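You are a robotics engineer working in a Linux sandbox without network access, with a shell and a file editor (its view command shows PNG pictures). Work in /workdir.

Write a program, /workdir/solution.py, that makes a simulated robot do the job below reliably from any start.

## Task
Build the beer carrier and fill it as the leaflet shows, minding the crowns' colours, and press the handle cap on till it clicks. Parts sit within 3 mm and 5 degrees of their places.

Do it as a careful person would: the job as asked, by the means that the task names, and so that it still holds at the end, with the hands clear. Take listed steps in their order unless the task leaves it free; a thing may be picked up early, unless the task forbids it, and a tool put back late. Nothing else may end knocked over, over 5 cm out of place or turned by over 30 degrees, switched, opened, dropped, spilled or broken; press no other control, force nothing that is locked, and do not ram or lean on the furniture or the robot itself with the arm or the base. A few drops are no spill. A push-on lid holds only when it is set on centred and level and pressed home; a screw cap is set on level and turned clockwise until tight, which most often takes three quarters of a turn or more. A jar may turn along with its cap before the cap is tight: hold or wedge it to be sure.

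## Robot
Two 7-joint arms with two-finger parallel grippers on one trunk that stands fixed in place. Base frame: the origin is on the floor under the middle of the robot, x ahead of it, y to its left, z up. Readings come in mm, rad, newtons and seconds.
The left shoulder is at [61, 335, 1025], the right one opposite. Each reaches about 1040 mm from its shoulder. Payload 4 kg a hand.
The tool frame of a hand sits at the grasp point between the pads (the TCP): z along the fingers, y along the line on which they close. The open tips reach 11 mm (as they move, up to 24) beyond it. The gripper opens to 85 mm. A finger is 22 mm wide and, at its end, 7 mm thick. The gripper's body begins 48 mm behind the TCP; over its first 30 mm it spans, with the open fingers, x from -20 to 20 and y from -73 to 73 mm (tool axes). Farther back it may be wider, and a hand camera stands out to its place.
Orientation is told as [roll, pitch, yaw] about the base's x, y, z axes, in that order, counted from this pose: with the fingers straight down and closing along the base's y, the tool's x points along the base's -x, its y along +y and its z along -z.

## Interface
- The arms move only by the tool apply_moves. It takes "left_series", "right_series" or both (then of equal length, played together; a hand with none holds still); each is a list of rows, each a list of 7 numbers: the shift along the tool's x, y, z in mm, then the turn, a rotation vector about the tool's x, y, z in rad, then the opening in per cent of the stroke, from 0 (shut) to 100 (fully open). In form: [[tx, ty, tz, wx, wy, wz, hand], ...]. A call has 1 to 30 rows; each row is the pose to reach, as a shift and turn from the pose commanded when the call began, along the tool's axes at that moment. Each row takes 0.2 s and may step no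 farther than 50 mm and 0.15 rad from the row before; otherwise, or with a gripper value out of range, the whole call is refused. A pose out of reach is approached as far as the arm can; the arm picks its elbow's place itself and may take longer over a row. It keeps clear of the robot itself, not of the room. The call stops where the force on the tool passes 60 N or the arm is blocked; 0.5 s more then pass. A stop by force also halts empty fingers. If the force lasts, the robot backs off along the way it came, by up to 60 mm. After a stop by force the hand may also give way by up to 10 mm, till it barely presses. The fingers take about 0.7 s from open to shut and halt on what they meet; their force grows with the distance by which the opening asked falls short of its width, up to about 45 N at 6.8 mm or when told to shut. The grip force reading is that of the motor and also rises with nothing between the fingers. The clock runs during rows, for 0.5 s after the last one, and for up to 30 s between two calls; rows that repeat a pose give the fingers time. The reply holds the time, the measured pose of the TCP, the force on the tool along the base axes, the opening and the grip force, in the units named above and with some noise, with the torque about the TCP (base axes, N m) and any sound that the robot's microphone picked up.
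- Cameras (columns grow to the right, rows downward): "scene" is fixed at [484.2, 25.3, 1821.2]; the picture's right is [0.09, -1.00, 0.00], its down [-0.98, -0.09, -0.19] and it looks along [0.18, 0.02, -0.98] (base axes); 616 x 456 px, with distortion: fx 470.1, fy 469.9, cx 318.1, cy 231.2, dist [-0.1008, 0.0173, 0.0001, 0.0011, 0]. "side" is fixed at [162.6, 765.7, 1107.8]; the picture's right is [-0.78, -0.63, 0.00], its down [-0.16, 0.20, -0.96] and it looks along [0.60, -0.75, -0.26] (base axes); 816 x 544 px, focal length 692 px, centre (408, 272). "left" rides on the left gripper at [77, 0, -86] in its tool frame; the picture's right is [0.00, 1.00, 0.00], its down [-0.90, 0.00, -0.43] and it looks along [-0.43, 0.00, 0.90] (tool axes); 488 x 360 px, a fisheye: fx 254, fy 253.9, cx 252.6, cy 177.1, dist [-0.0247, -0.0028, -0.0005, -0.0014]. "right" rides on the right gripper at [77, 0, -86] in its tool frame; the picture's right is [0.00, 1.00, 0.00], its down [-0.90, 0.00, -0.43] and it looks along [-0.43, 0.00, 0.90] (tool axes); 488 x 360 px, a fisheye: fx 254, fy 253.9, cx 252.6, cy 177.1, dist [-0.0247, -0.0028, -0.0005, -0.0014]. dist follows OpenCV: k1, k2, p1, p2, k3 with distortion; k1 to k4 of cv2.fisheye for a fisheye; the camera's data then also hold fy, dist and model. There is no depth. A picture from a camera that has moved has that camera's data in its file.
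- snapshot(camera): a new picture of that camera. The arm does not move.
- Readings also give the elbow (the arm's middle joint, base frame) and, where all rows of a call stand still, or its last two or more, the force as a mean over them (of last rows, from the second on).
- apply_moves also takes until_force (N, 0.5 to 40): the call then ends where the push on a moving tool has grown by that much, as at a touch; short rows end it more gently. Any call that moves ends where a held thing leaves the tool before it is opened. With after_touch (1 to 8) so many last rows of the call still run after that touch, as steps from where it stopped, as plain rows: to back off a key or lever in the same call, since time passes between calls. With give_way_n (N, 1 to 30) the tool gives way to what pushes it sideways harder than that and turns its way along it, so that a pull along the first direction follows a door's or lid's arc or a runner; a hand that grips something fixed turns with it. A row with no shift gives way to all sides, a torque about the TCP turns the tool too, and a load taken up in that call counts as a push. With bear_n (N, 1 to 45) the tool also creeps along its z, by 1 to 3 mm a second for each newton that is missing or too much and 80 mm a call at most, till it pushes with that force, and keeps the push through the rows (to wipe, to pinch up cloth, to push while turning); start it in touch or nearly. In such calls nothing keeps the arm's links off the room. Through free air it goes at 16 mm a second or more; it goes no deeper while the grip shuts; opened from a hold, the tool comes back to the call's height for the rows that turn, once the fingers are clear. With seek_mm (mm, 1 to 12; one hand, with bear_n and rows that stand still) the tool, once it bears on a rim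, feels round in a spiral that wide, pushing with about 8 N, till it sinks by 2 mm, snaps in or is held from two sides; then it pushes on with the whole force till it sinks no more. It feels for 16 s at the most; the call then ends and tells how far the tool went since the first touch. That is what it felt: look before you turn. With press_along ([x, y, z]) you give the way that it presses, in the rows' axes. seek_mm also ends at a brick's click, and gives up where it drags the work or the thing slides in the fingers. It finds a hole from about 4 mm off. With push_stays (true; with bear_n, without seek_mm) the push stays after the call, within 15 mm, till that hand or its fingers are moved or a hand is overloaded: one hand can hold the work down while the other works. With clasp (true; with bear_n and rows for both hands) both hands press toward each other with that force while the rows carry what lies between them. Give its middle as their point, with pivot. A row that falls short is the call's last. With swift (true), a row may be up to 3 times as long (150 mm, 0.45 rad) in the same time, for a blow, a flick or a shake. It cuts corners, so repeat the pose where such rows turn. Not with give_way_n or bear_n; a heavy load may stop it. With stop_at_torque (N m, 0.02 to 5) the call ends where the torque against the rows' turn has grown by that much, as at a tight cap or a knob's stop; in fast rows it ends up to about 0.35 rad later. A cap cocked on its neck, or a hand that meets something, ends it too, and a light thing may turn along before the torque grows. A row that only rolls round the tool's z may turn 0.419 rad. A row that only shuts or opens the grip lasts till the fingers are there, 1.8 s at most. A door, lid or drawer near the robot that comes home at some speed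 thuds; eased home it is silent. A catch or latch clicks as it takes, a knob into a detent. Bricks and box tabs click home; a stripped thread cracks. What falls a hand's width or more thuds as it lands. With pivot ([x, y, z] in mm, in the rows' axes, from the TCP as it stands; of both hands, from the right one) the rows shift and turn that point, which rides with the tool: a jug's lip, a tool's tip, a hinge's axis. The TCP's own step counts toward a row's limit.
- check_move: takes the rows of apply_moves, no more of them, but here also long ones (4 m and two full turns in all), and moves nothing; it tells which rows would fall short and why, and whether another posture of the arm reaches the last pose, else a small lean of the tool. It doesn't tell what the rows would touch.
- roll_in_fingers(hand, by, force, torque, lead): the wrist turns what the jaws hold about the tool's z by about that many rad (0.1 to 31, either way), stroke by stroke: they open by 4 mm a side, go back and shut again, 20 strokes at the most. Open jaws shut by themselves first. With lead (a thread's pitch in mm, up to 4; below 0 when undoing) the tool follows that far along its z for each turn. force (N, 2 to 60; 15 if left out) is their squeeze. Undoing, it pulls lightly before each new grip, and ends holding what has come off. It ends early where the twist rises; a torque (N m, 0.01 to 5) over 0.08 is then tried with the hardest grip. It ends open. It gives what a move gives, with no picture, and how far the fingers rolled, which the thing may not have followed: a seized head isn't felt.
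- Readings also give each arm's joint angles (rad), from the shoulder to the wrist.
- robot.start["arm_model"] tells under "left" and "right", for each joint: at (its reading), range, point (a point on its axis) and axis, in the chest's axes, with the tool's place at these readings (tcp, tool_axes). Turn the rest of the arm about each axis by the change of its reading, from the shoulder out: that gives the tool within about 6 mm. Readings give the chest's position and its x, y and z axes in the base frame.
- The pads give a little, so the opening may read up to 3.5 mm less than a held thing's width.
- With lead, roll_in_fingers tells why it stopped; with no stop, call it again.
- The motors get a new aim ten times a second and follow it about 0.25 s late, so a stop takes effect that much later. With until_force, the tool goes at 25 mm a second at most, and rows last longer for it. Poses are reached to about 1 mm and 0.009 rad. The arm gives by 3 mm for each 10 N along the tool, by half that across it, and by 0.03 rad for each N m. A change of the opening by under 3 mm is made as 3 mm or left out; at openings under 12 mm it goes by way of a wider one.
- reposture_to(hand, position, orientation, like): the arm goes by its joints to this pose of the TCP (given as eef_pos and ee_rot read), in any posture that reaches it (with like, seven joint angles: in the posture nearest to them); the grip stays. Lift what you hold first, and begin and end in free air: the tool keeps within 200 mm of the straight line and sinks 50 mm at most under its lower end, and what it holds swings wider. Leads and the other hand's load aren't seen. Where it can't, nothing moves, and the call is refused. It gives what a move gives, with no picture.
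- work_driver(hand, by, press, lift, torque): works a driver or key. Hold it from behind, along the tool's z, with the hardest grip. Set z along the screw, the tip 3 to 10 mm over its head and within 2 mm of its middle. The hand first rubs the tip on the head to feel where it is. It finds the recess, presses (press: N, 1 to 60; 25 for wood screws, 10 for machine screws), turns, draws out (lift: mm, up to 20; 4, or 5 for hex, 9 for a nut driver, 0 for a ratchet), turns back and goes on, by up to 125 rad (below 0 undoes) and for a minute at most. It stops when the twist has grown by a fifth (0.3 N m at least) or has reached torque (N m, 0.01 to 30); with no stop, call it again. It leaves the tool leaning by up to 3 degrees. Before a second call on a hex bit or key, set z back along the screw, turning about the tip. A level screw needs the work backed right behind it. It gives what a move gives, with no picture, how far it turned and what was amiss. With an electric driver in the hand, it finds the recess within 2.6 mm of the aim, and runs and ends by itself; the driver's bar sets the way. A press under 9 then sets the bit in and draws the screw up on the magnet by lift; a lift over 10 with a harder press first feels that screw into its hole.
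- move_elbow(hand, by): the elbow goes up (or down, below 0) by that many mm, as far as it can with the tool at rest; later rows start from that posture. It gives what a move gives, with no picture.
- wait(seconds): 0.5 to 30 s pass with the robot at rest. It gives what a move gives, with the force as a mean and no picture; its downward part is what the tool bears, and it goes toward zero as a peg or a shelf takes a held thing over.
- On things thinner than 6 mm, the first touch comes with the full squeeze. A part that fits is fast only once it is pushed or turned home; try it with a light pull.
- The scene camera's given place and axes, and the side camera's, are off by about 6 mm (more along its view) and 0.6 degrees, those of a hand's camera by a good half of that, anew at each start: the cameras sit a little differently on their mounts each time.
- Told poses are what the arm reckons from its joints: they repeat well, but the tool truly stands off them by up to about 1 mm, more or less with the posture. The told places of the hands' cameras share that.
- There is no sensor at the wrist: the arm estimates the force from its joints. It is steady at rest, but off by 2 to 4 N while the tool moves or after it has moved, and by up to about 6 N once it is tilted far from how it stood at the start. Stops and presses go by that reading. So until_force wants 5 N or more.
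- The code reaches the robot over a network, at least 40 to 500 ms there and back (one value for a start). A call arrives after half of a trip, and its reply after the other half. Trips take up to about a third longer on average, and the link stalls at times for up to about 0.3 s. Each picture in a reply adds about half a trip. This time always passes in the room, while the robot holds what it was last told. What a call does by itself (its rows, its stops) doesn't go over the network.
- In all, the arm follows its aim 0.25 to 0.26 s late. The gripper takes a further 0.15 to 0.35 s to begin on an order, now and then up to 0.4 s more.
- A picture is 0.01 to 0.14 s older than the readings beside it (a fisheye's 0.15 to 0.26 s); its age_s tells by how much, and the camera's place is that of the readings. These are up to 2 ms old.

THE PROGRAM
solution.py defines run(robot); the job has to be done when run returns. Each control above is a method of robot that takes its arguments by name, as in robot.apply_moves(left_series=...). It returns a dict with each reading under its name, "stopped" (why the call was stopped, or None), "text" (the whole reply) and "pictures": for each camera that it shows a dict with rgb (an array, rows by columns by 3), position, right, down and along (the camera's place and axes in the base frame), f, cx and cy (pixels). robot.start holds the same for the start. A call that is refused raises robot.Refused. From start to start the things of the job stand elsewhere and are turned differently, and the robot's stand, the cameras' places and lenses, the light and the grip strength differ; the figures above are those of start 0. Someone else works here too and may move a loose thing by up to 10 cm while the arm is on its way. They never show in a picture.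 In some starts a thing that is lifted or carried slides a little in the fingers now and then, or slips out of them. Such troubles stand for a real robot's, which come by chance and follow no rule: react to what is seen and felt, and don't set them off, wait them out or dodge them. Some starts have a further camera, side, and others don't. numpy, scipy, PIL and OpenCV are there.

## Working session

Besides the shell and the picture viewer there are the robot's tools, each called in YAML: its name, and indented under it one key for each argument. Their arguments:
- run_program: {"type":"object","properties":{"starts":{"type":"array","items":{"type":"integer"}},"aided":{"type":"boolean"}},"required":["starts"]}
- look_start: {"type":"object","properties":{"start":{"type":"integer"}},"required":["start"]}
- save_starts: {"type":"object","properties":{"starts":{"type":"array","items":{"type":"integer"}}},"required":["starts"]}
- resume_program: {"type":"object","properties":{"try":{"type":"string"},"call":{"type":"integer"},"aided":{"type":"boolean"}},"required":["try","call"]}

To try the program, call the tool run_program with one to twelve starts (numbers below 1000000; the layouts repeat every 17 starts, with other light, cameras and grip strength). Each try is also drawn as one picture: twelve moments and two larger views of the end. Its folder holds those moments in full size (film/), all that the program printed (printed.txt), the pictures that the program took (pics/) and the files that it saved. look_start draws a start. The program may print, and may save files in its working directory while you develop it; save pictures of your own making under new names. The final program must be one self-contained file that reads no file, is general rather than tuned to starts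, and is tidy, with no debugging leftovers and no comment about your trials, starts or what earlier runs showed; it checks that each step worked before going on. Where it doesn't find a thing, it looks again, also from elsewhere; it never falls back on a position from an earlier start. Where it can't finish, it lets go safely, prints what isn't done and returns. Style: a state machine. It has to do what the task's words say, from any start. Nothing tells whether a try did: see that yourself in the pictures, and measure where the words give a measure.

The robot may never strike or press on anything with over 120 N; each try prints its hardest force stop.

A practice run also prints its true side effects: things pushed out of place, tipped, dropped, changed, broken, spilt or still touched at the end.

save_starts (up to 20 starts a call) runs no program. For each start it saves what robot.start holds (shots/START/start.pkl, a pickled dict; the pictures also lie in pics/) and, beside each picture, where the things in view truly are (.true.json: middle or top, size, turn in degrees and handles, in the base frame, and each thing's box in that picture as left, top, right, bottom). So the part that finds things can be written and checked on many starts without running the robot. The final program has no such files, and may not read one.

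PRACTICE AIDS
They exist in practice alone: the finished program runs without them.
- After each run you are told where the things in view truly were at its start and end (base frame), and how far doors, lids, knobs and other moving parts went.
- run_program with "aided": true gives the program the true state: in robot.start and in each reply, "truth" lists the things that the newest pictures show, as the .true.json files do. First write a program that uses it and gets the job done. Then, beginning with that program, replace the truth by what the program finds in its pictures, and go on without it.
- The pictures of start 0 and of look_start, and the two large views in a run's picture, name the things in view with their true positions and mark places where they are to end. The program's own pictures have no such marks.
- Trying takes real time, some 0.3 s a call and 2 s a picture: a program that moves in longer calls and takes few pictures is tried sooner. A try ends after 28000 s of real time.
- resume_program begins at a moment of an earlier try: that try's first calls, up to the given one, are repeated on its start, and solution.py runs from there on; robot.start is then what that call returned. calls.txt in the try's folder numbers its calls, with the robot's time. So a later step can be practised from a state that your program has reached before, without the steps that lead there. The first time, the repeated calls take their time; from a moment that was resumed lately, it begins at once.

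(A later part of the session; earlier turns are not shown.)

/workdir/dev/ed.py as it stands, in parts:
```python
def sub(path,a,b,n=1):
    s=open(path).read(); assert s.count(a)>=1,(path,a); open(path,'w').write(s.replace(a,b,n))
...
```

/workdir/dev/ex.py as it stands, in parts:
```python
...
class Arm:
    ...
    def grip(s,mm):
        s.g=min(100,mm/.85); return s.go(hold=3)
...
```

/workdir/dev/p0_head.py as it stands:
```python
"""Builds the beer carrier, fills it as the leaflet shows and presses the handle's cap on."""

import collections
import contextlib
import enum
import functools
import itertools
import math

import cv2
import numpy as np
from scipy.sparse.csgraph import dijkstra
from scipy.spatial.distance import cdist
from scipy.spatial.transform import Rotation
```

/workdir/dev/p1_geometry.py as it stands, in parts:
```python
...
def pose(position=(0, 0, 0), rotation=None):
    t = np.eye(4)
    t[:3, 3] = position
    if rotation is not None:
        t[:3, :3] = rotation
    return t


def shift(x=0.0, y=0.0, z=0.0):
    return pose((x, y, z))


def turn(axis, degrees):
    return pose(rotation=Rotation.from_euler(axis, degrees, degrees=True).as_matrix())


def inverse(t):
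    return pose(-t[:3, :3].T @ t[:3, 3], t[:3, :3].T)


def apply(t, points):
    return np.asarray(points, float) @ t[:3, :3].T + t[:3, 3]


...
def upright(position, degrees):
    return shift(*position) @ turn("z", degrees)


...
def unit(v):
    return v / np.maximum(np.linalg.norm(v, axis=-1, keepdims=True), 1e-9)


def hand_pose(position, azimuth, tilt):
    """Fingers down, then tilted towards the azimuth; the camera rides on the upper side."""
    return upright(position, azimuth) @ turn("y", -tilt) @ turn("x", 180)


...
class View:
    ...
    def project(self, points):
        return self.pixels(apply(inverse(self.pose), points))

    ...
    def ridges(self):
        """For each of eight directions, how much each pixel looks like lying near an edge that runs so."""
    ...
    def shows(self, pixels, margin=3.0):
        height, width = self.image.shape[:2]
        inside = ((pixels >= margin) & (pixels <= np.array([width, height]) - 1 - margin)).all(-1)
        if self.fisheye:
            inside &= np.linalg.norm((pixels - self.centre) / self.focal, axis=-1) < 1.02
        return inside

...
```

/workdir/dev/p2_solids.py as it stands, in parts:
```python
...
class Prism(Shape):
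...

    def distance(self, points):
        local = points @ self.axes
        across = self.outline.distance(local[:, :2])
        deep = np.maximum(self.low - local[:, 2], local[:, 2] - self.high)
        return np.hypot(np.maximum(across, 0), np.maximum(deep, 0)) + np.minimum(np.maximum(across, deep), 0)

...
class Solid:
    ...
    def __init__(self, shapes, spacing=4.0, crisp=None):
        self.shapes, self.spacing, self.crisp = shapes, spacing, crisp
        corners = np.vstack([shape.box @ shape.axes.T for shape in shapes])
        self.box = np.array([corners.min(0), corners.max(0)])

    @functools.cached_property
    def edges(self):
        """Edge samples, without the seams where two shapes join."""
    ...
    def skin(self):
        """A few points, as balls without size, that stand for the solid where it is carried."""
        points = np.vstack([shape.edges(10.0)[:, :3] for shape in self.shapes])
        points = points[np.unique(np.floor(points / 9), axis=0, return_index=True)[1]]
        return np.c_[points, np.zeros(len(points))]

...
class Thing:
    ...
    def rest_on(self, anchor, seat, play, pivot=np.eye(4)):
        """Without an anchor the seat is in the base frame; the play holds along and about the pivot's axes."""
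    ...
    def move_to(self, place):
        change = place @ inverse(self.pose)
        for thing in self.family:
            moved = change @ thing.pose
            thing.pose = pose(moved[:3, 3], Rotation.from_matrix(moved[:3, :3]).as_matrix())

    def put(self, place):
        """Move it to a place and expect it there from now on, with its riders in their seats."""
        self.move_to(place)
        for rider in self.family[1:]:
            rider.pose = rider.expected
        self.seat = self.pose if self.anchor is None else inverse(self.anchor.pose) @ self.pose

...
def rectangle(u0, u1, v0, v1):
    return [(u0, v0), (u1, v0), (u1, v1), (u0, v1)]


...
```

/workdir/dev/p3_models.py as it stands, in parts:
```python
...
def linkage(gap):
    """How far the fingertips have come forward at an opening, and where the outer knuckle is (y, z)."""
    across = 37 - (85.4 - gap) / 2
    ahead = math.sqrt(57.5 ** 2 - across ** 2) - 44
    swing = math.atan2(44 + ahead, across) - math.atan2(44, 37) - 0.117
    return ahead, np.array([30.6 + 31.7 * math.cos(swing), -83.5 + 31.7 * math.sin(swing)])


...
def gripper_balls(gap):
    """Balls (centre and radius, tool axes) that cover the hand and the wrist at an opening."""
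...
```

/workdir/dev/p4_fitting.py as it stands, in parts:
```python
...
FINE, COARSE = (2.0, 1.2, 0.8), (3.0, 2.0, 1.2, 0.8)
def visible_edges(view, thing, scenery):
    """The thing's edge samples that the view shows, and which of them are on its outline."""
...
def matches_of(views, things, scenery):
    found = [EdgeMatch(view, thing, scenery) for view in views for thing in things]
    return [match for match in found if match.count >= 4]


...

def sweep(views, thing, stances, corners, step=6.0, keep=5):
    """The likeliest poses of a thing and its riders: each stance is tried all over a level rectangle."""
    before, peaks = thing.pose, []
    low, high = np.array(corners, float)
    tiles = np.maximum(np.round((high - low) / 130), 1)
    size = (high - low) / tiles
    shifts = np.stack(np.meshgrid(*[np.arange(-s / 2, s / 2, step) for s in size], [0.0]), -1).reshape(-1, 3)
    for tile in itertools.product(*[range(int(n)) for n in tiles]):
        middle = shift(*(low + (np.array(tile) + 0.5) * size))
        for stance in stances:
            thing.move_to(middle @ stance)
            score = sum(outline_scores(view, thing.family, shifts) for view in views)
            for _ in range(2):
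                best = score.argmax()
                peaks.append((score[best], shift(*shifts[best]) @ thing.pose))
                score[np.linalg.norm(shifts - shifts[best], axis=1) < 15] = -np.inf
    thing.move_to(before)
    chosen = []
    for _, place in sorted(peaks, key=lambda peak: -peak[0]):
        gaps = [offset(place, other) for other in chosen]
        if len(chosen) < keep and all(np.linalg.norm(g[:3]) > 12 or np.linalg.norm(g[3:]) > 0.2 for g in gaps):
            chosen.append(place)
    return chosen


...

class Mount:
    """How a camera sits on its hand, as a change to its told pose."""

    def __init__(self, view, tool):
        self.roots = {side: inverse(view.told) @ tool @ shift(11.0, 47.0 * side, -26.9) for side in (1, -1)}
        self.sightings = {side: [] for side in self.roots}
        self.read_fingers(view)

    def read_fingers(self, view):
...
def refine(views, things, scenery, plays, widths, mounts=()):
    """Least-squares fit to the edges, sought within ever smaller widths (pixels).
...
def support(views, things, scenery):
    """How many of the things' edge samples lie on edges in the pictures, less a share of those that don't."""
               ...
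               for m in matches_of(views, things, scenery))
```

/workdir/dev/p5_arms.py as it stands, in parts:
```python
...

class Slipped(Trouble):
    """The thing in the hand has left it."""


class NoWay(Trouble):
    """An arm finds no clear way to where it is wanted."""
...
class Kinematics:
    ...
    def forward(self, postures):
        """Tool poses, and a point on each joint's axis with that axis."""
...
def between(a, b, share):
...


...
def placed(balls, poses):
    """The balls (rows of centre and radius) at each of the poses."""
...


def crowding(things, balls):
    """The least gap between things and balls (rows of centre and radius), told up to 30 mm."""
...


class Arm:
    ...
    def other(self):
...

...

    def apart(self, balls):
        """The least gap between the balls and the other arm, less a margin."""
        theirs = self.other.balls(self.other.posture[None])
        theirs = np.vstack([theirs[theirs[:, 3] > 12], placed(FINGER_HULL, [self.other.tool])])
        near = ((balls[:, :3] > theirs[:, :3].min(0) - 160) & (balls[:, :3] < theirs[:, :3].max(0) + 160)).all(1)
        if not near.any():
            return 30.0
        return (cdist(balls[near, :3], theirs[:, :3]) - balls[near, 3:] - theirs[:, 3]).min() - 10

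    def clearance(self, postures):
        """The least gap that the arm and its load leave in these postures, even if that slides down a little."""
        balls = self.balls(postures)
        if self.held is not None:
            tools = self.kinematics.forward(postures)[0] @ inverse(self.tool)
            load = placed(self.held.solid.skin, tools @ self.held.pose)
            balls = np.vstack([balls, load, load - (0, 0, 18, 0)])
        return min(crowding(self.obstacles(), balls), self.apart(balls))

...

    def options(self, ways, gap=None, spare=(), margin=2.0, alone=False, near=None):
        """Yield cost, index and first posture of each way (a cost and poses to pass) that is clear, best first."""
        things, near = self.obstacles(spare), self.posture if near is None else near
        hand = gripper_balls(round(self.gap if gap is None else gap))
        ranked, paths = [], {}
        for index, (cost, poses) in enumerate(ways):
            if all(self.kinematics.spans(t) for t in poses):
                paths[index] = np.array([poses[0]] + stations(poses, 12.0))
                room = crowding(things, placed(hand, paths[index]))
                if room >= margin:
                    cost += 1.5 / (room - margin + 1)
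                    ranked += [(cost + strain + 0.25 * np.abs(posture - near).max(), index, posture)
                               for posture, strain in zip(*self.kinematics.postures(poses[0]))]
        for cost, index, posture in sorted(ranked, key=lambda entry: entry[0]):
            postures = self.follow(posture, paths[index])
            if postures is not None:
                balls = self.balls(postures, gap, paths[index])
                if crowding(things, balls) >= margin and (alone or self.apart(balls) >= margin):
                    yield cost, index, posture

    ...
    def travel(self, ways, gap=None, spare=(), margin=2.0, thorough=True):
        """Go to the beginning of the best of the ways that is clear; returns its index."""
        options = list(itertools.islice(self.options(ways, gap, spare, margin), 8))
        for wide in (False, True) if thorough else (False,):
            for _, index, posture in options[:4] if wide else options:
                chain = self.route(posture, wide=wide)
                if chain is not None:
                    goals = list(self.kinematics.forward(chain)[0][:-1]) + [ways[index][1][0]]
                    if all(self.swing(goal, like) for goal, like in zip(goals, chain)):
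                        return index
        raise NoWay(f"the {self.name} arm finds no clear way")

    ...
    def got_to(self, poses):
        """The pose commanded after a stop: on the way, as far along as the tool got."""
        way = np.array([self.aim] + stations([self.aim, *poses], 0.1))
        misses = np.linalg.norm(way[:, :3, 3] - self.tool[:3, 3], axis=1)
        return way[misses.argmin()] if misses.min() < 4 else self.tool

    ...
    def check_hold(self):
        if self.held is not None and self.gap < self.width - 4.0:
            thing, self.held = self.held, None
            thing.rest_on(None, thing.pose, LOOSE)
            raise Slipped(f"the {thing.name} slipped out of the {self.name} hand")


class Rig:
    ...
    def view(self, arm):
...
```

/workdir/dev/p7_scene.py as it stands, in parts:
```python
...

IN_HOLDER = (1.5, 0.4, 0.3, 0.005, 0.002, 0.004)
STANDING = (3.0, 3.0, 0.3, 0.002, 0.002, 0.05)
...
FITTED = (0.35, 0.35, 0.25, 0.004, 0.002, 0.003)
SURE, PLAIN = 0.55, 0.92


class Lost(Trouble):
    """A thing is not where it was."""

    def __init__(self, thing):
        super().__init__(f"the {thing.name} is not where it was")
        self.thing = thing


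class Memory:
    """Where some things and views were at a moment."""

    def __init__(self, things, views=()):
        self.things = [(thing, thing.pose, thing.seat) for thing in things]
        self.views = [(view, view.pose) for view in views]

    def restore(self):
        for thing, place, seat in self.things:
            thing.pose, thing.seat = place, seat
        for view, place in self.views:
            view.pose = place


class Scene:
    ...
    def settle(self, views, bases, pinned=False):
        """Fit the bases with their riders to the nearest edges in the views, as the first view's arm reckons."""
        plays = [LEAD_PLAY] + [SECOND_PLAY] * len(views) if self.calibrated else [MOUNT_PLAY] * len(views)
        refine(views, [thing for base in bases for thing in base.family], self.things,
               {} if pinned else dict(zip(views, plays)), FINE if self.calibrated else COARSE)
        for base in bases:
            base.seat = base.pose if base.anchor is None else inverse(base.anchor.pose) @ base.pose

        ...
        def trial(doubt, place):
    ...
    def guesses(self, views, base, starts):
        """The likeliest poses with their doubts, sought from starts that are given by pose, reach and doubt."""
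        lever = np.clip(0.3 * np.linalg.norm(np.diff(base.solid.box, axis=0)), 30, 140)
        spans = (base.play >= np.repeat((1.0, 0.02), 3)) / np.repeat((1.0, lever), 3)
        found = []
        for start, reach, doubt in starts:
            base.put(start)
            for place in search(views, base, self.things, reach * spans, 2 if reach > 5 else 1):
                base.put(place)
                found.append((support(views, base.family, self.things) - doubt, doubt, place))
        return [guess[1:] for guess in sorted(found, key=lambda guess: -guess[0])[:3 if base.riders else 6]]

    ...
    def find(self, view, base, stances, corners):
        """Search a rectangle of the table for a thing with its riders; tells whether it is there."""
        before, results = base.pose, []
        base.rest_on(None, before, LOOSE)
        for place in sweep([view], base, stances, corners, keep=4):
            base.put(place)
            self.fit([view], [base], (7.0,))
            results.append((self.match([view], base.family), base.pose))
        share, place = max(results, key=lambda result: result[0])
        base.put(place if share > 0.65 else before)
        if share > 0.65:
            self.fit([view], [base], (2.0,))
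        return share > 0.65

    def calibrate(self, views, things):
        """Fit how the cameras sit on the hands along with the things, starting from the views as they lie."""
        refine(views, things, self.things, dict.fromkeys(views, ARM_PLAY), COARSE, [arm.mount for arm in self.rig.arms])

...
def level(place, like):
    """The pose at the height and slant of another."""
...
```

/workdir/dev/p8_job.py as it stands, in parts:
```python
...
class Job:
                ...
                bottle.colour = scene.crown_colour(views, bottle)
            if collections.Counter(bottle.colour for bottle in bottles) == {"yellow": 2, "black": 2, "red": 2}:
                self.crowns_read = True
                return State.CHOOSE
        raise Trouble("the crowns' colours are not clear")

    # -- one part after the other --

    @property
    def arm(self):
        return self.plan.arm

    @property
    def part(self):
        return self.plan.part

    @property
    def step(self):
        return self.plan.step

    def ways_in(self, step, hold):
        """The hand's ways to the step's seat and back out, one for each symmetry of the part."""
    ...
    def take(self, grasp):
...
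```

```bash
cd /workdir/dev; cp -r /workdir/dev /workdir/dev_bak_013; python - <<'E'
from ed import *
# ---- p0
sub('p0_head.py','import contextlib\n','import contextlib\nimport copy\n')
# ---- p2
sub('p2_solids.py','''        self.box = np.array([corners.min(0), corners.max(0)])

''','''        self.box = np.array([corners.min(0), corners.max(0)])
        self.centre, self.half = self.box.mean(0), (self.box[1] - self.box[0]) / 2

''')
sub('p2_solids.py','''    @property
    def family(self):''','''    @property
    def centre(self):
        return apply(self.pose, self.solid.centre)

    @property
    def family(self):''')
sub('p2_solids.py','''    def distance(self, points):
        return np.min([shape''','''    def standing(self, stance):
        """The pose in which the solid, turned by a stance, stands on the origin."""
        x, y, _ = apply(stance, self.centre)
        return shift(-x, -y, -apply(stance, self.skin[:, :3])[:, 2].min()) @ stance

    def distance(self, points):
        return np.min([shape''')
# ---- p4
between('p4_fitting.py','def sweep(','class Mount:','''def directions(along):
    """Which of the eight directions of a view's ridges the vectors have."""
    return np.round(np.arctan2(along[:, 1], along[:, 0]) * 8 / np.pi).astype(int) % 8


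def unexplained(view, things):
    """The view without the ridges that the things account for."""
    known = np.zeros(view.ridges.shape, np.uint8)
    for match in matches_of([view], things, things):
        columns, rows = np.round(match.pixels).astype(int).T
        known[directions(match.along), rows, columns] = 1
    known = np.array([cv2.dilate(known[i - 1] | known[i] | known[i - 7], np.ones((5, 5))) for i in range(8)])
    rest = copy.copy(view)
    rest.ridges = np.where(known, np.minimum(view.ridges, 0), view.ridges)
    return rest


def outline_scores(view, things, shifts, turns=np.eye(3)[None]):
    """How well the things' outlines lie on ridges of the view, for each shift and turn about the first thing's centre."""
    points, ahead = [np.zeros((0, 3))], [np.zeros((0, 3))]
    for thing in things:
        rows, outline = visible_edges(view, thing, things)
        points.append(apply(thing.pose, rows[outline, :3]))
        ahead.append(apply(thing.pose, rows[outline, :3] + rows[outline, 3:6]))
    points, ahead, centre = np.vstack(points), np.vstack(ahead), things[0].centre
    stride = max(1, math.ceil(len(points) / 130))
    points, ahead = points[::stride], ahead[::stride]
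    bins = directions(view.project(ahead) - view.project(points))
    pixels = view.project((points - centre) @ turns.transpose(0, 2, 1) + (centre + shifts[:, None]))
    inside = view.shows(pixels)
    columns, rows = np.moveaxis(np.round(pixels).astype(int) * inside[..., None], -1, 0)
    return stride * (view.ridges[bins, rows, columns] * inside).sum(1)


def distinct(solid, peaks, keep):
    """Of the poses in peaks (pairs of score and pose), the best ones that give the solid's box different places."""
    places = np.array([place for _, place in sorted(peaks, key=lambda peak: -peak[0])])
    axes = places[:, :3, :3]
    boxes = np.c_[axes @ solid.centre + places[:, :3, 3], (axes * solid.half @ axes.transpose(0, 2, 1)).reshape(-1, 9)]
    chosen = []
    while len(places) and len(chosen) < keep:
        chosen.append(places[0])
        others = np.abs(boxes - boxes[0]).max(1) > min(11, solid.half.max() / 3)
        places, boxes = places[others], boxes[others]
    return chosen


def sweep(view, thing, stances, corners, step, keep):
    """The likeliest poses of a thing and its riders: each stance is tried all over a level rectangle."""
    peaks = []
    low, high = np.array(corners, float)
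    tiles = np.maximum(np.round((high - low) / 130), 1)
    size = (high - low) / tiles
    shifts = np.stack(np.meshgrid(*[np.arange(-s / 2, s / 2, step) for s in size], [0.0]), -1).reshape(-1, 3)
    for tile, stance in itertools.product(itertools.product(*[range(int(n)) for n in tiles]), stances):
        thing.move_to(shift(*(low + (np.array(tile) + 0.5) * size)) @ stance)
        score = outline_scores(view, thing.family, shifts)
        for _ in range(2):
            best = score.argmax()
            peaks.append((score[best], shift(*shifts[best]) @ thing.pose))
            score[np.linalg.norm(shifts - shifts[best], axis=1) < 15] = -np.inf
    return distinct(thing.solid, peaks, keep)


def polish(views, thing, place, count=1500):
    """Score and pose where the outline suits all views best, near a pose that only the first view gave."""
    chance, yaw = np.random.default_rng(0), 4 / thing.solid.half.max()
    for scale in (1.0, 0.6, 0.35, 0.2):
        thing.move_to(place)
        centre, spread = thing.centre, scale * (np.arange(count) > 0)[:, None]
        depths = chance.normal(0, 15, (count, 1)) * unit(centre - views[0].pose[:3, 3])
        shifts = spread * (chance.normal(0, 3, (count, 3)) + depths)
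        turns = Rotation.from_rotvec(spread * chance.normal(0, (0.16, 0.16, yaw), (count, 3))).as_matrix()
        scores = sum(outline_scores(view, [thing], shifts, turns) for view in views)
        best = scores.argmax()
        place = pose(centre + shifts[best], turns[best]) @ shift(*-centre) @ place
    return scores[best], place


''')
# ---- p5
sub('p5_arms.py','''class Slipped(Trouble):
    """The thing in the hand has left it."""
''','''class Lost(Trouble):
    """A thing is not where it was."""

    def __init__(self, thing, how="is not where it was"):
        super().__init__(f"the {thing.name} {how}")
        self.thing = thing


class Slipped(Lost):
    """The thing in the hand has left it."""
''')
sub('p5_arms.py','''            thing.rest_on(None, thing.pose, LOOSE)
            raise Slipped(f"the {thing.name} slipped out of the {self.name} hand")''','''            raise Slipped(thing, f"slipped out of the {self.name} hand")''')
between('p5_arms.py','    def apart(self','        near = ((balls','''    def apart(self, balls, posture):
        """The least gap between the balls and the other arm in a posture, less a margin."""
        theirs = self.other.balls(posture[None])
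        theirs = np.vstack([theirs[theirs[:, 3] > 12], placed(FINGER_HULL, self.other.kinematics.forward(posture[None])[0])])
''')
sub('p5_arms.py','self.apart(balls))','self.apart(balls, self.other.posture))')
sub('p5_arms.py','''margin=2.0, alone=False, near=None):
        """Yield cost, index and first posture of each way (a cost and poses to pass) that is clear, best first."""''','''margin=2.0, beside=(), near=None):
        """Yield cost, index and first posture of each way (a cost and poses to pass) that is clear, best first.

        The other arm counts only in the postures given as beside."""''')
sub('p5_arms.py','(alone or self.apart(balls) >= margin)','all(self.apart(balls, other) >= margin for other in beside)')
sub('p5_arms.py','self.options(ways, gap, spare, margin), 8)','self.options(ways, gap, spare, margin, [self.other.posture]), 8)')
sub('p5_arms.py','''        return way[misses.argmin()] if misses.min() < 4 else self.tool''','''        best = (misses + 100 * np.linalg.norm(way[:, :3, :3] - self.tool[:3, :3], axis=(1, 2))).argmin()
        return way[best] if misses[best] < 4 else self.tool''')
E
cat > p6_kit.py <<'E'
# ----------------------------------------------------------------------------
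# How the parts are handled, and the leaflet's steps
# ----------------------------------------------------------------------------

# Of each kind: its usual grips, grips for when it lies anyhow (pinches), how much wider the fingers open (slack),
# how far it is lifted off its tray, how it can be out of its seat (play), and from how far above that seat it can
# only go home (engaged).
Kind = collections.namedtuple("Kind", "name solid symmetries grips pinches slack lift play engaged")
Grip = collections.namedtuple("Grip", "cost tool width")

HALF_TURNS = [np.eye(4), turn("z", 180)]
SPINS = [turn("z", degrees) for degrees in range(0, 360, 20)]
ROLLS = [turn("x", degrees) for degrees in range(0, 360, 12)]
CLOSING = {"x": turn("z", 90), "y": np.eye(4), "z": turn("x", 90)}

IN_HOLDER = (1.5, 0.4, 0.3, 0.005, 0.002, 0.004)
STANDING = (3.0, 3.0, 0.3, 0.002, 0.002, 0.05)
IN_HAND = (1.5, 0.25, 1.5, 0.005, 0.025, 0.005)
FITTED = (0.35, 0.35, 0.25, 0.004, 0.002, 0.003)
TUMBLED = (8, 8, 8, 0.08, 0.08, 0.08)


def tip_reach(tilt):
    """How far the fingertips' leading corner lies ahead of the TCP, measured level."""
    return 22 * math.sin(math.radians(tilt)) + 11 * math.cos(math.radians(tilt))


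def top_grips(places, height, tilts, best, width):
    return [Grip(abs(tilt - best) / 30 + 0.2 * i, hand_pose((x, 0, height), 0, tilt), width)
            for i, x in enumerate(places) for tilt in tilts]


def peg_grips():
    """Beside a panel a peg is held by its narrow sides, leaning away; elsewhere its faces will do."""
    leaning = [Grip((tilt - 4) / 30, hand_pose((0, tip_reach(tilt) - 2.5, 46.5), 90, -tilt), 22) for tilt in (28, 34, 40)]
    return leaning + top_grips((0,), 49, (0, 15, 30, 45), 30, 12)


def pinch_grips(solid, *spots):
    """Grips from all round. A spot is a point, the axis of closing, the width and how far the tips may reach beyond."""
    grips = []
    for (point, axis, width, depths), angle, flip in itertools.product(spots, np.arange(16) * 22.5, HALF_TURNS):
        for depth in depths:
            tool = shift(*point) @ CLOSING[axis] @ turn("y", angle) @ flip @ shift(z=depth - 11 - linkage(width)[0])
            balls = placed(gripper_balls(round(width + 7)), [tool @ shift(z=-back) for back in (0, 25)])
            if (solid.distance(balls[:, :3]) > balls[:, 3]).all():
                grips.append(Grip(1.5 + 1 / depth, tool, width))
    return grips


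def board_kind(name, solid, grips):
    end = solid.half[0]
    pinches = pinch_grips(solid, ((end - 22, 0, 30), "z", 60, (1.3, 9)), ((end - 12, 0, 30), "y", 6, (10,)),
                          ((end - 42, 0, 49), "y", 6, (9,)), ((end - 42, 0, 11), "y", 6, (9,)))
    return Kind(name, solid, HALF_TURNS, grips, pinches, 16, 75, (0.7, 0.5, 3, 0.01, 0.02, 0.004), 25)


FLOORS = Kind("floor", FLOOR, HALF_TURNS, [
    Grip(abs(tilt) / 40, hand_pose((x, 117 + 0.2 * abs(tilt), 31), azimuth, tilt), 30) for x in (TENON_X, -TENON_X)
    for azimuth, tilt in ((-90, 5), (-90, 20), (-90, 35), (90, -10), (90, -30))], [], 20, 0, LOOSE, 0)
PANELS = Kind("end panel", PANEL, HALF_TURNS, top_grips((0,), 232, (12, 20, 28, 36), 20, 9),
              pinch_grips(PANEL, ((0, 0, 190), "x", 69, (2.8, 9)), ((0, 0, 228), "y", 9, (16,)), ((72, 0, 50), "y", 9, (14,))),
              13, 45, (0.5, 3, 0.5, 0.02, 0.003, 0.015), 0)
RAILS = board_kind("side rail", RAIL, top_grips((0, -12), 54, (5, 15, 25), 15, 6))
CROSS_DIVIDERS = board_kind("cross divider", CROSS_DIVIDER, top_grips((-30, -36), 56, (15, 25, 35), 25, 6))
LONG_DIVIDERS = board_kind("long divider", LONG_DIVIDER, top_grips((0, -9), 54, (0, 10, 18), 10, 6))
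PEGS = Kind("peg", PEG, HALF_TURNS, peg_grips(), pinch_grips(PEG, ((0, 0, 38), "x", 22, (0.5, 4)), ((0, 0, 38), "y", 12, (2, 8))),
            11, 60, (0.6, 0.6, 3, 0.015, 0.015, 0.015), 13)
BOTTLES = Kind("bottle", BOTTLE, SPINS, top_grips((0,), 167, (0, 12, 24, 36), 12, 28),
               pinch_grips(BOTTLE, ((0, 0, 80), "x", 55, (13,))), 22, 35, (2, 2, 2, 0.005, 0.005, 0.001), 30)
HANDLES = Kind("handle", HANDLE, ROLLS,
               [Grip(abs(tilt - 10) / 30, hand_pose((-3 - tip_reach(tilt), 0, 9), 0, tilt), 30) for tilt in (0, 10, 20, 30)],
               pinch_grips(HANDLE, ((85, 0, 0), "y", 18, (8,))), 14, 45, (3, 0.5, 0.5, 0.001, 0.003, 0.003), 0)
CAPS = Kind("cap", CAP, SPINS, top_grips((0,), 27, (0, 12), 0, 30), pinch_grips(CAP, ((0, 0, 12), "x", 30, (3, 11))),
            16, 45, (0.7, 0.7, 3, 0.015, 0.015, 0.001), 0)
FLAT_KINDS = (PANELS, RAILS, CROSS_DIVIDERS, LONG_DIVIDERS)


class Part(Thing):
    """A thing that the hands move; it is astray once it has been dropped or knocked over."""

    def __init__(self, kind, anchor=None, seat=np.eye(4), play=LOOSE, astray=False):
        super().__init__(kind.name, kind.solid)
        self.kind, self.colour, self.astray = kind, None, astray
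        self.pose = self.rest_on(anchor, seat, play).expected

    @property
    def grips(self):
        return self.kind.grips + self.kind.pinches * self.astray

    @property
    def lift(self):
        """A part astray is lifted so high that it is free even if it swings down."""
        return max(90, 1.7 * np.linalg.norm(self.solid.half)) if self.astray else self.kind.lift

    def ways(self, grip, lift):
        """The hand's ways to the part and up with it, one for each symmetry; the fingers grow longer as they shut."""
        growth = linkage(grip.width)[0] - linkage(grip.width + self.kind.slack)[0]
        grasps = [self.pose @ symmetry @ grip.tool for symmetry in self.kind.symmetries]
        return [(0, [grasp @ shift(z=-50), grasp @ shift(z=growth), shift(z=lift) @ grasp]) for grasp in grasps]

    def relabel(self, symmetry):
        """Describe the same body by axes that are turned by one of its symmetries."""
        self.pose, self.seat, self.pivot = self.pose @ symmetry, self.seat @ symmetry, inverse(symmetry) @ self.pivot

    def set_down(self, place, play=STANDING):
        """Expect the part by itself at a place, with a play that holds along the base frame's axes."""
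        self.rest_on(None, place, play, pose(self.solid.centre, place[:3, :3].T)).put(place)

    def slips(self):
        """Poses into which the held part may have slid down, or swung round the pads under its weight."""
        pads = self.anchor.pose @ shift(z=8)
        lever = self.centre - pads[:3, 3]
        hang = math.degrees(math.atan2(np.cross(UP, lever) @ pads[:3, 1], -lever[2]))
        swings = np.sign(hang) * np.arange(0, abs(hang) + 0.1, 7) if np.linalg.norm(lever) > 25 else [0]
        return [shift(z=-drop) @ pads @ turn("y", swing) @ inverse(pads) @ self.pose
                for drop in (0, 7, 14, 21, 28) for swing in swings]


class Step:
    """One part's way into its seat, as poses in the floor's frame.

    At some of them (looks) its hold is measured, with the other hand at a vantage: a point, a distance, an azimuth
    and a tilt. A step without a vantage only sets the part aside, for a later step that may have it as its source."""

    def __init__(self, name, kind, hands, seat, *leads, vantage=None, looks=(1,), colour=None, source=None):
        self.name, self.kind, self.hands, self.colour, self.source = name, kind, hands, colour, source
        self.way, self.symmetries = [lead @ seat for lead in leads] + [seat], kind.symmetries
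        self.vantage, self.looks, self.aside = vantage, looks if vantage else (), not vantage
        self.part = None

    @property
    def seat(self):
        return self.way[-1]

    def ways(self, floor, hold):
        """The hand's ways to the seat and back out, one for each symmetry of the part."""
        ways = [[floor.pose @ place @ symmetry @ inverse(hold) for place in self.way] for symmetry in self.symmetries]
        return [(0, poses + [poses[-1] @ shift(z=-45)]) for poses in ways]

    def shortfall(self, place):
        """How far the foot of a part at this place has yet to go along the last stretch of the way."""
        foot = self.kind.solid.box * (1, 0, 0) * (self.kind is not PANELS)
        return ((apply(place, foot) - apply(self.seat, foot)) @ unit((self.way[-2] - self.seat)[:3, 3])).max()


class Offer(Step):
    """The part is held out for the other hand to take."""

    def __init__(self, step, place):
        super().__init__(f"{step.name}, held out", step.kind, BOTH, place)
        self.symmetries = step.symmetries[:1]


LEFT, RIGHT, BOTH = ("left",), ("right",), ("left", "right")


def leaflet_steps():
    """The leaflet's steps; before them two pegs go to the left, where the panels will not be in their way."""
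    ends, sides = (("right", -1), ("left", 1)), (("far", 1), ("near", -1))
    crowns = {"far": ("yellow", "black", "red"), "near": ("red", "black", "yellow")}
    into_slots, from_the_front = (shift(z=95), shift(z=68)), ((0, 0, 100), 240, 15, 75)
    ready = {(side, "left"): Step(f"peg for the {side} left hole", PEGS, BOTH, spot, shift(z=35))
             for side, spot in (("far", shift(148, 120)), ("near", upright((165, 15, 0), 15)))}
    steps = list(ready.values())
    steps += [Step(f"{end} end panel", PANELS, LEFT, shift(0, y * PANEL_Y), *(shift(0, 42 * y, z) for z in (42, 14, 1)),
                   vantage=((0, y * PANEL_Y, 100), 290, 35, 70), looks=(0, 1)) for end, y in ends]
    steps += [Step(f"{side} {end} peg", PEGS, (end,), shift(x * TENON_X, y * PEG_Y, 5),
                   shift(0, 12 * y, 52), shift(0, 4 * y, 27), shift(z=23),
                   vantage=((x * TENON_X, y * PEG_Y, 30), 190, -28, 75), source=ready.get((side, end)))
              for end, y in ends for side, x in sides]
    steps += [Step(f"{side} side rail", RAILS, LEFT, upright((x * RAIL_X, 0, BOARD_Z), 90), *into_slots, vantage=from_the_front)
              for side, x in sides]
    steps += [Step(f"{end} cross divider", CROSS_DIVIDERS, LEFT, shift(0, y * CROSS_Y, BOARD_Z), *into_slots,
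                   vantage=((0, y * CROSS_Y, 110), 240, 42, 70)) for end, y in ends]
    steps += [Step("long divider", LONG_DIVIDERS, LEFT, upright((0, 0, BOARD_Z), 90),
                   *(shift(x, 0, z) @ turn("z", yaw) for x, z, yaw in ((-75, 98, 20), (-75, 72, 20), (0, 70, 20), (0, 68, 0))),
                   vantage=from_the_front, looks=(1, 2))]
    steps += [Step(f"{colour} bottle of the {side} row", BOTTLES, RIGHT, shift(x * RAIL_X / 2, y, FLOOR_TOP),
                   shift(x=-110 - x * RAIL_X / 2, y=-0.15 * y, z=98), shift(z=86),
                   vantage=((x * RAIL_X / 2, y / 2, 140), 290, 30, 80), looks=(0, 1), colour=colour)
              for side, x in sides for colour, y in zip(crowns[side], (65.9, 0, -65.9))]
    steps += [Step("handle", HANDLES, LEFT, upright((0, PANEL_Y + 4.6, HANDLE_Z), -90), shift(y=243),
                   vantage=((0, 90, HANDLE_Z), 190, 20, 70), looks=(0,))]
    steps += [Step("handle cap", CAPS, RIGHT, shift(0, -PANEL_Y - 7.3, HANDLE_Z) @ turn("x", 90), shift(y=-30),
                   vantage=from_the_front, looks=(0,))]
    return steps
E
git -C /workdir status 2>/dev/null | head -1; mv p8_job.py p9_job.py
cat > p8_plans.py <<'E'
# ----------------------------------------------------------------------------
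# Planning: which arm takes which part, and by which grip
# ----------------------------------------------------------------------------

Plan = collections.namedtuple("Plan", "cost arm part grip step margin")
Pick = collections.namedtuple("Pick", "cost arm part grip posture")


def first(options):
    """The first of the options as a list, which is empty if there is none."""
    return list(itertools.islice(options, 1))


def cheapest(choices):
    return min(choices, key=lambda choice: choice.cost, default=None)


class Planner:
    """Plans for one step that keep a margin to all things."""

    def __init__(self, scene, step, parts, margin):
        self.scene, self.step, self.parts, self.margin = scene, step, parts, margin
        self.arms, self.picked = scene.rig.arms, {}

    @classmethod
    def best(cls, scene, step, parts):
        """The usual hand and the straight way come first, then the other hand and ways round; tight ways come last."""
        planners = [cls(scene, step, parts, margin) for margin in (2.5, 0.5, -1.0)]
        for planner in planners[:2]:
            if plan := planner.straight(step.hands) or step.kind is PEGS and planner.by_the_table():
                return plan
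        for planner in planners:
            if plan := planner.straight(planner.hands) or (
                    planner.by_the_other_hand() if step.kind in FLAT_KINDS else planner.by_the_table()):
                return plan
        raise NoWay(f"there is no way to fit the {step.name}")

    @property
    def hands(self):
        return self.step.hands if self.step.kind in (PEGS, HANDLES, CAPS) else BOTH

    def ways_to(self, arm, part, grips, beside=()):
        """The picks of a part that lies free, or that the other arm holds out in the posture given as beside."""
        return [Pick(grip.cost + cost, arm, part, grip, posture) for grip in grips for cost, _, posture in first(arm.options(
            part.ways(grip, 0 if beside else part.lift), grip.width + part.kind.slack, [part], self.margin, beside))]

    def picks(self, hands):
        """The ways in which these hands can take one of the parts, or have it already; the best first."""
        for arm in self.arms:
            if arm.name in hands and arm.name not in self.picked:
                self.picked[arm.name] = [
                    pick for part in self.parts if arm.held is None
                    for pick in self.ways_to(arm, part, part.grips, [arm.other.posture] * (arm.other.held is part))]
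                self.picked[arm.name] += [Pick(0, arm, part, Grip(0, inverse(part.seat), arm.width), arm.posture)
                                          for part in self.parts if arm.held is part]
        return sorted((pick for name in hands for pick in self.picked[name]), key=lambda pick: pick.cost)

    def ways_on(self, pick, step):
        """Cost, index and posture of the best way from a pick to a step's seat, as a list of one or none."""
        return first(pick.arm.options(step.ways(self.scene.floor, inverse(pick.grip.tool)),
                                      pick.grip.width + step.kind.slack, self.parts, self.margin, near=pick.posture))

    def plans(self, picks, step):
        return (Plan(pick.cost + cost, pick.arm, pick.part, pick.grip, step, self.margin)
                for pick in picks for cost, _, _ in self.ways_on(pick, step))

    def straight(self, hands):
        return cheapest(self.plans(self.picks(hands), self.step))

    def by_the_table(self):
        """Set the part down behind the carrier, upright or else lying, so that it can be taken as the step needs."""
        scene, kind = self.scene, self.step.kind
        others = [thing for thing in scene.things + [scene.leaflet] if thing not in self.parts]
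        for lying, yaw, (x, y) in itertools.product((False, True), (90, 65, 115, 0, -90, 180),
                                                    ((140, 0), (140, -35), (140, 35), (195, -60), (195, 60))):
            stop = Step(f"{self.step.name}, set on the table", kind, BOTH,
                        upright((x, y, 0), yaw) @ kind.solid.standing(turn("x", 90 * lying)), shift(z=35))
            stand_in = Part(kind, None, scene.floor.pose @ stop.seat, astray=lying)
            if crowding(others, placed(kind.solid.skin, [stand_in.pose])) > 12:
                onward = (pick for arm in self.arms if arm.name in self.hands for pick in self.ways_to(arm, stand_in, stand_in.grips))
                if plan := any(self.plans(onward, self.step)) and cheapest(self.plans(self.picks(BOTH), stop)):
                    return plan
        return None

    def by_the_other_hand(self):
        """Hold the part out above the carrier, so that the other hand can take it as the step needs."""
        floor, kind = self.scene.floor, self.step.kind
        meeting = apply(floor.pose, (40, 0, 275 + np.linalg.norm(kind.solid.half)))
        for grips in (kind.grips, kind.pinches):
            serving = {arm: [grip for grip in grips if self.ways_on(Pick(0, arm, None, grip, None), self.step)] for arm in self.arms}
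            for pick, tilt, azimuth, spin in itertools.product(self.picks(BOTH)[:16], (45, 70, 20), (60, 90, 30), (0, 90, -90, 180)):
                place = hand_pose((0, 0, 0), -azimuth * pick.arm.side, tilt) @ turn("z", spin) @ inverse(pick.grip.tool)
                stand_in = Part(kind, None, shift(*meeting - apply(place, kind.solid.centre)) @ place)
                offer, taker = Offer(self.step, inverse(floor.pose) @ stand_in.pose), pick.arm.other
                for cost, _, posture in self.ways_on(pick, offer):
                    if self.ways_to(taker, stand_in, serving[taker], [posture]):
                        return Plan(pick.cost + cost, pick.arm, pick.part, pick.grip, offer, self.margin)
        return None
E
python - <<'E'
from ed import *
between('p7_scene.py','IN_HOLDER = (','class Memory:','''SURE, PLAIN = 0.55, 0.92
OUT_OF_SIGHT = shift(z=-3000)

# How a part may have come to rest: on one of its sides, or leaning on something.
RESTING = [np.eye(4), turn("x", 90), turn("x", 180), turn("y", 90)]
LEANING = [turn("x", roll) for roll in (30, 60, 120, 150)] + [
    turn("y", pitch) @ turn("x", roll) for pitch in (-50, -25, 25, 50) for roll in (0, 90)]


''')
sub('p7_scene.py','''        refine(views, [thing for base in bases for thing in base.family], self.things,''','''        refine(views, list(dict.fromkeys(thing for base in bases for thing in base.family)), self.things,''')
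sub('p7_scene.py','''0.3 * np.linalg.norm(np.diff(base.solid.box, axis=0))''','''0.6 * np.linalg.norm(base.solid.half)''')
sub('p7_scene.py','''sweep([view], base, stances, corners, keep=4)''','''sweep(view, base, stances, corners, 6, 4)''')
sub('p7_scene.py','''    def calibrate(self, views, things):''','''    def retrieve(self, views, part, corners, last):
        """Search a rectangle for a part that may lie anyhow, also on other things; tells whether it is there."""
        others = [thing for thing in self.things if thing is not part]
        bare, trials = [unexplained(view, others) for view in views], []
        about_centre = [shift(*part.solid.centre) @ turn(axis, 180) @ shift(*-part.solid.centre) for axis in "xy"]
        for tumbles, least in ((RESTING, 0.8), (LEANING, 0.6)):
            rough = [last] + sweep(bare[0], part, self.stances(part.solid, tumbles), corners, 5, 60)
            for place in distinct(part.solid, [polish(bare, part, place) for place in rough], 8):
                for flip in [np.eye(4)] + about_centre:
                    part.set_down(place @ flip, TUMBLED)
                    refine(views, [part], self.things, {}, COARSE)
                    if -5 < crowding(others + [self.table], placed(part.solid.skin, [part.pose])) < 8:
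                        trials.append((support(bare, [part], self.things), self.match(views, [part]), part.pose))
            backing, share, place = max(trials, key=lambda trial: trial[0], default=(0, 0, None))
            if backing > 10 and share > least:
                part.set_down(place, TUMBLED)
                self.settle(views, [part, self.floor, self.rack, self.mat])
                height = apply(part.pose, part.solid.skin[:, :3])[:, 2].min() - TABLE_Z
                part.set_down(shift(z=-height * (height < 3)) @ part.pose)
                return True
        part.set_down(OUT_OF_SIGHT)
        return False

    @staticmethod
    def stances(solid, tumbles):
        """Poses over the origin at which a tumbled solid may lie, on the table or above it."""
        for tumble in tumbles:
            standing = solid.standing(tumble)
            radius = np.linalg.norm(apply(standing, solid.skin[:, :3])[:, :2], axis=1).max()
            for height, yaw in itertools.product((5, 35, 70, 100), np.linspace(0, 360, math.ceil(0.9 * radius), endpoint=False)):
                yield upright((0, 0, TABLE_Z + height), yaw) @ standing

    def calibrate(self, views, things):''')
E
grep -n "box.mean\|np.diff(.*box" *.py | grep "^p"
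```

```text
p2_solids.py:158:        self.centre, self.half = self.box.mean(0), (self.box[1] - self.box[0]) / 2
```

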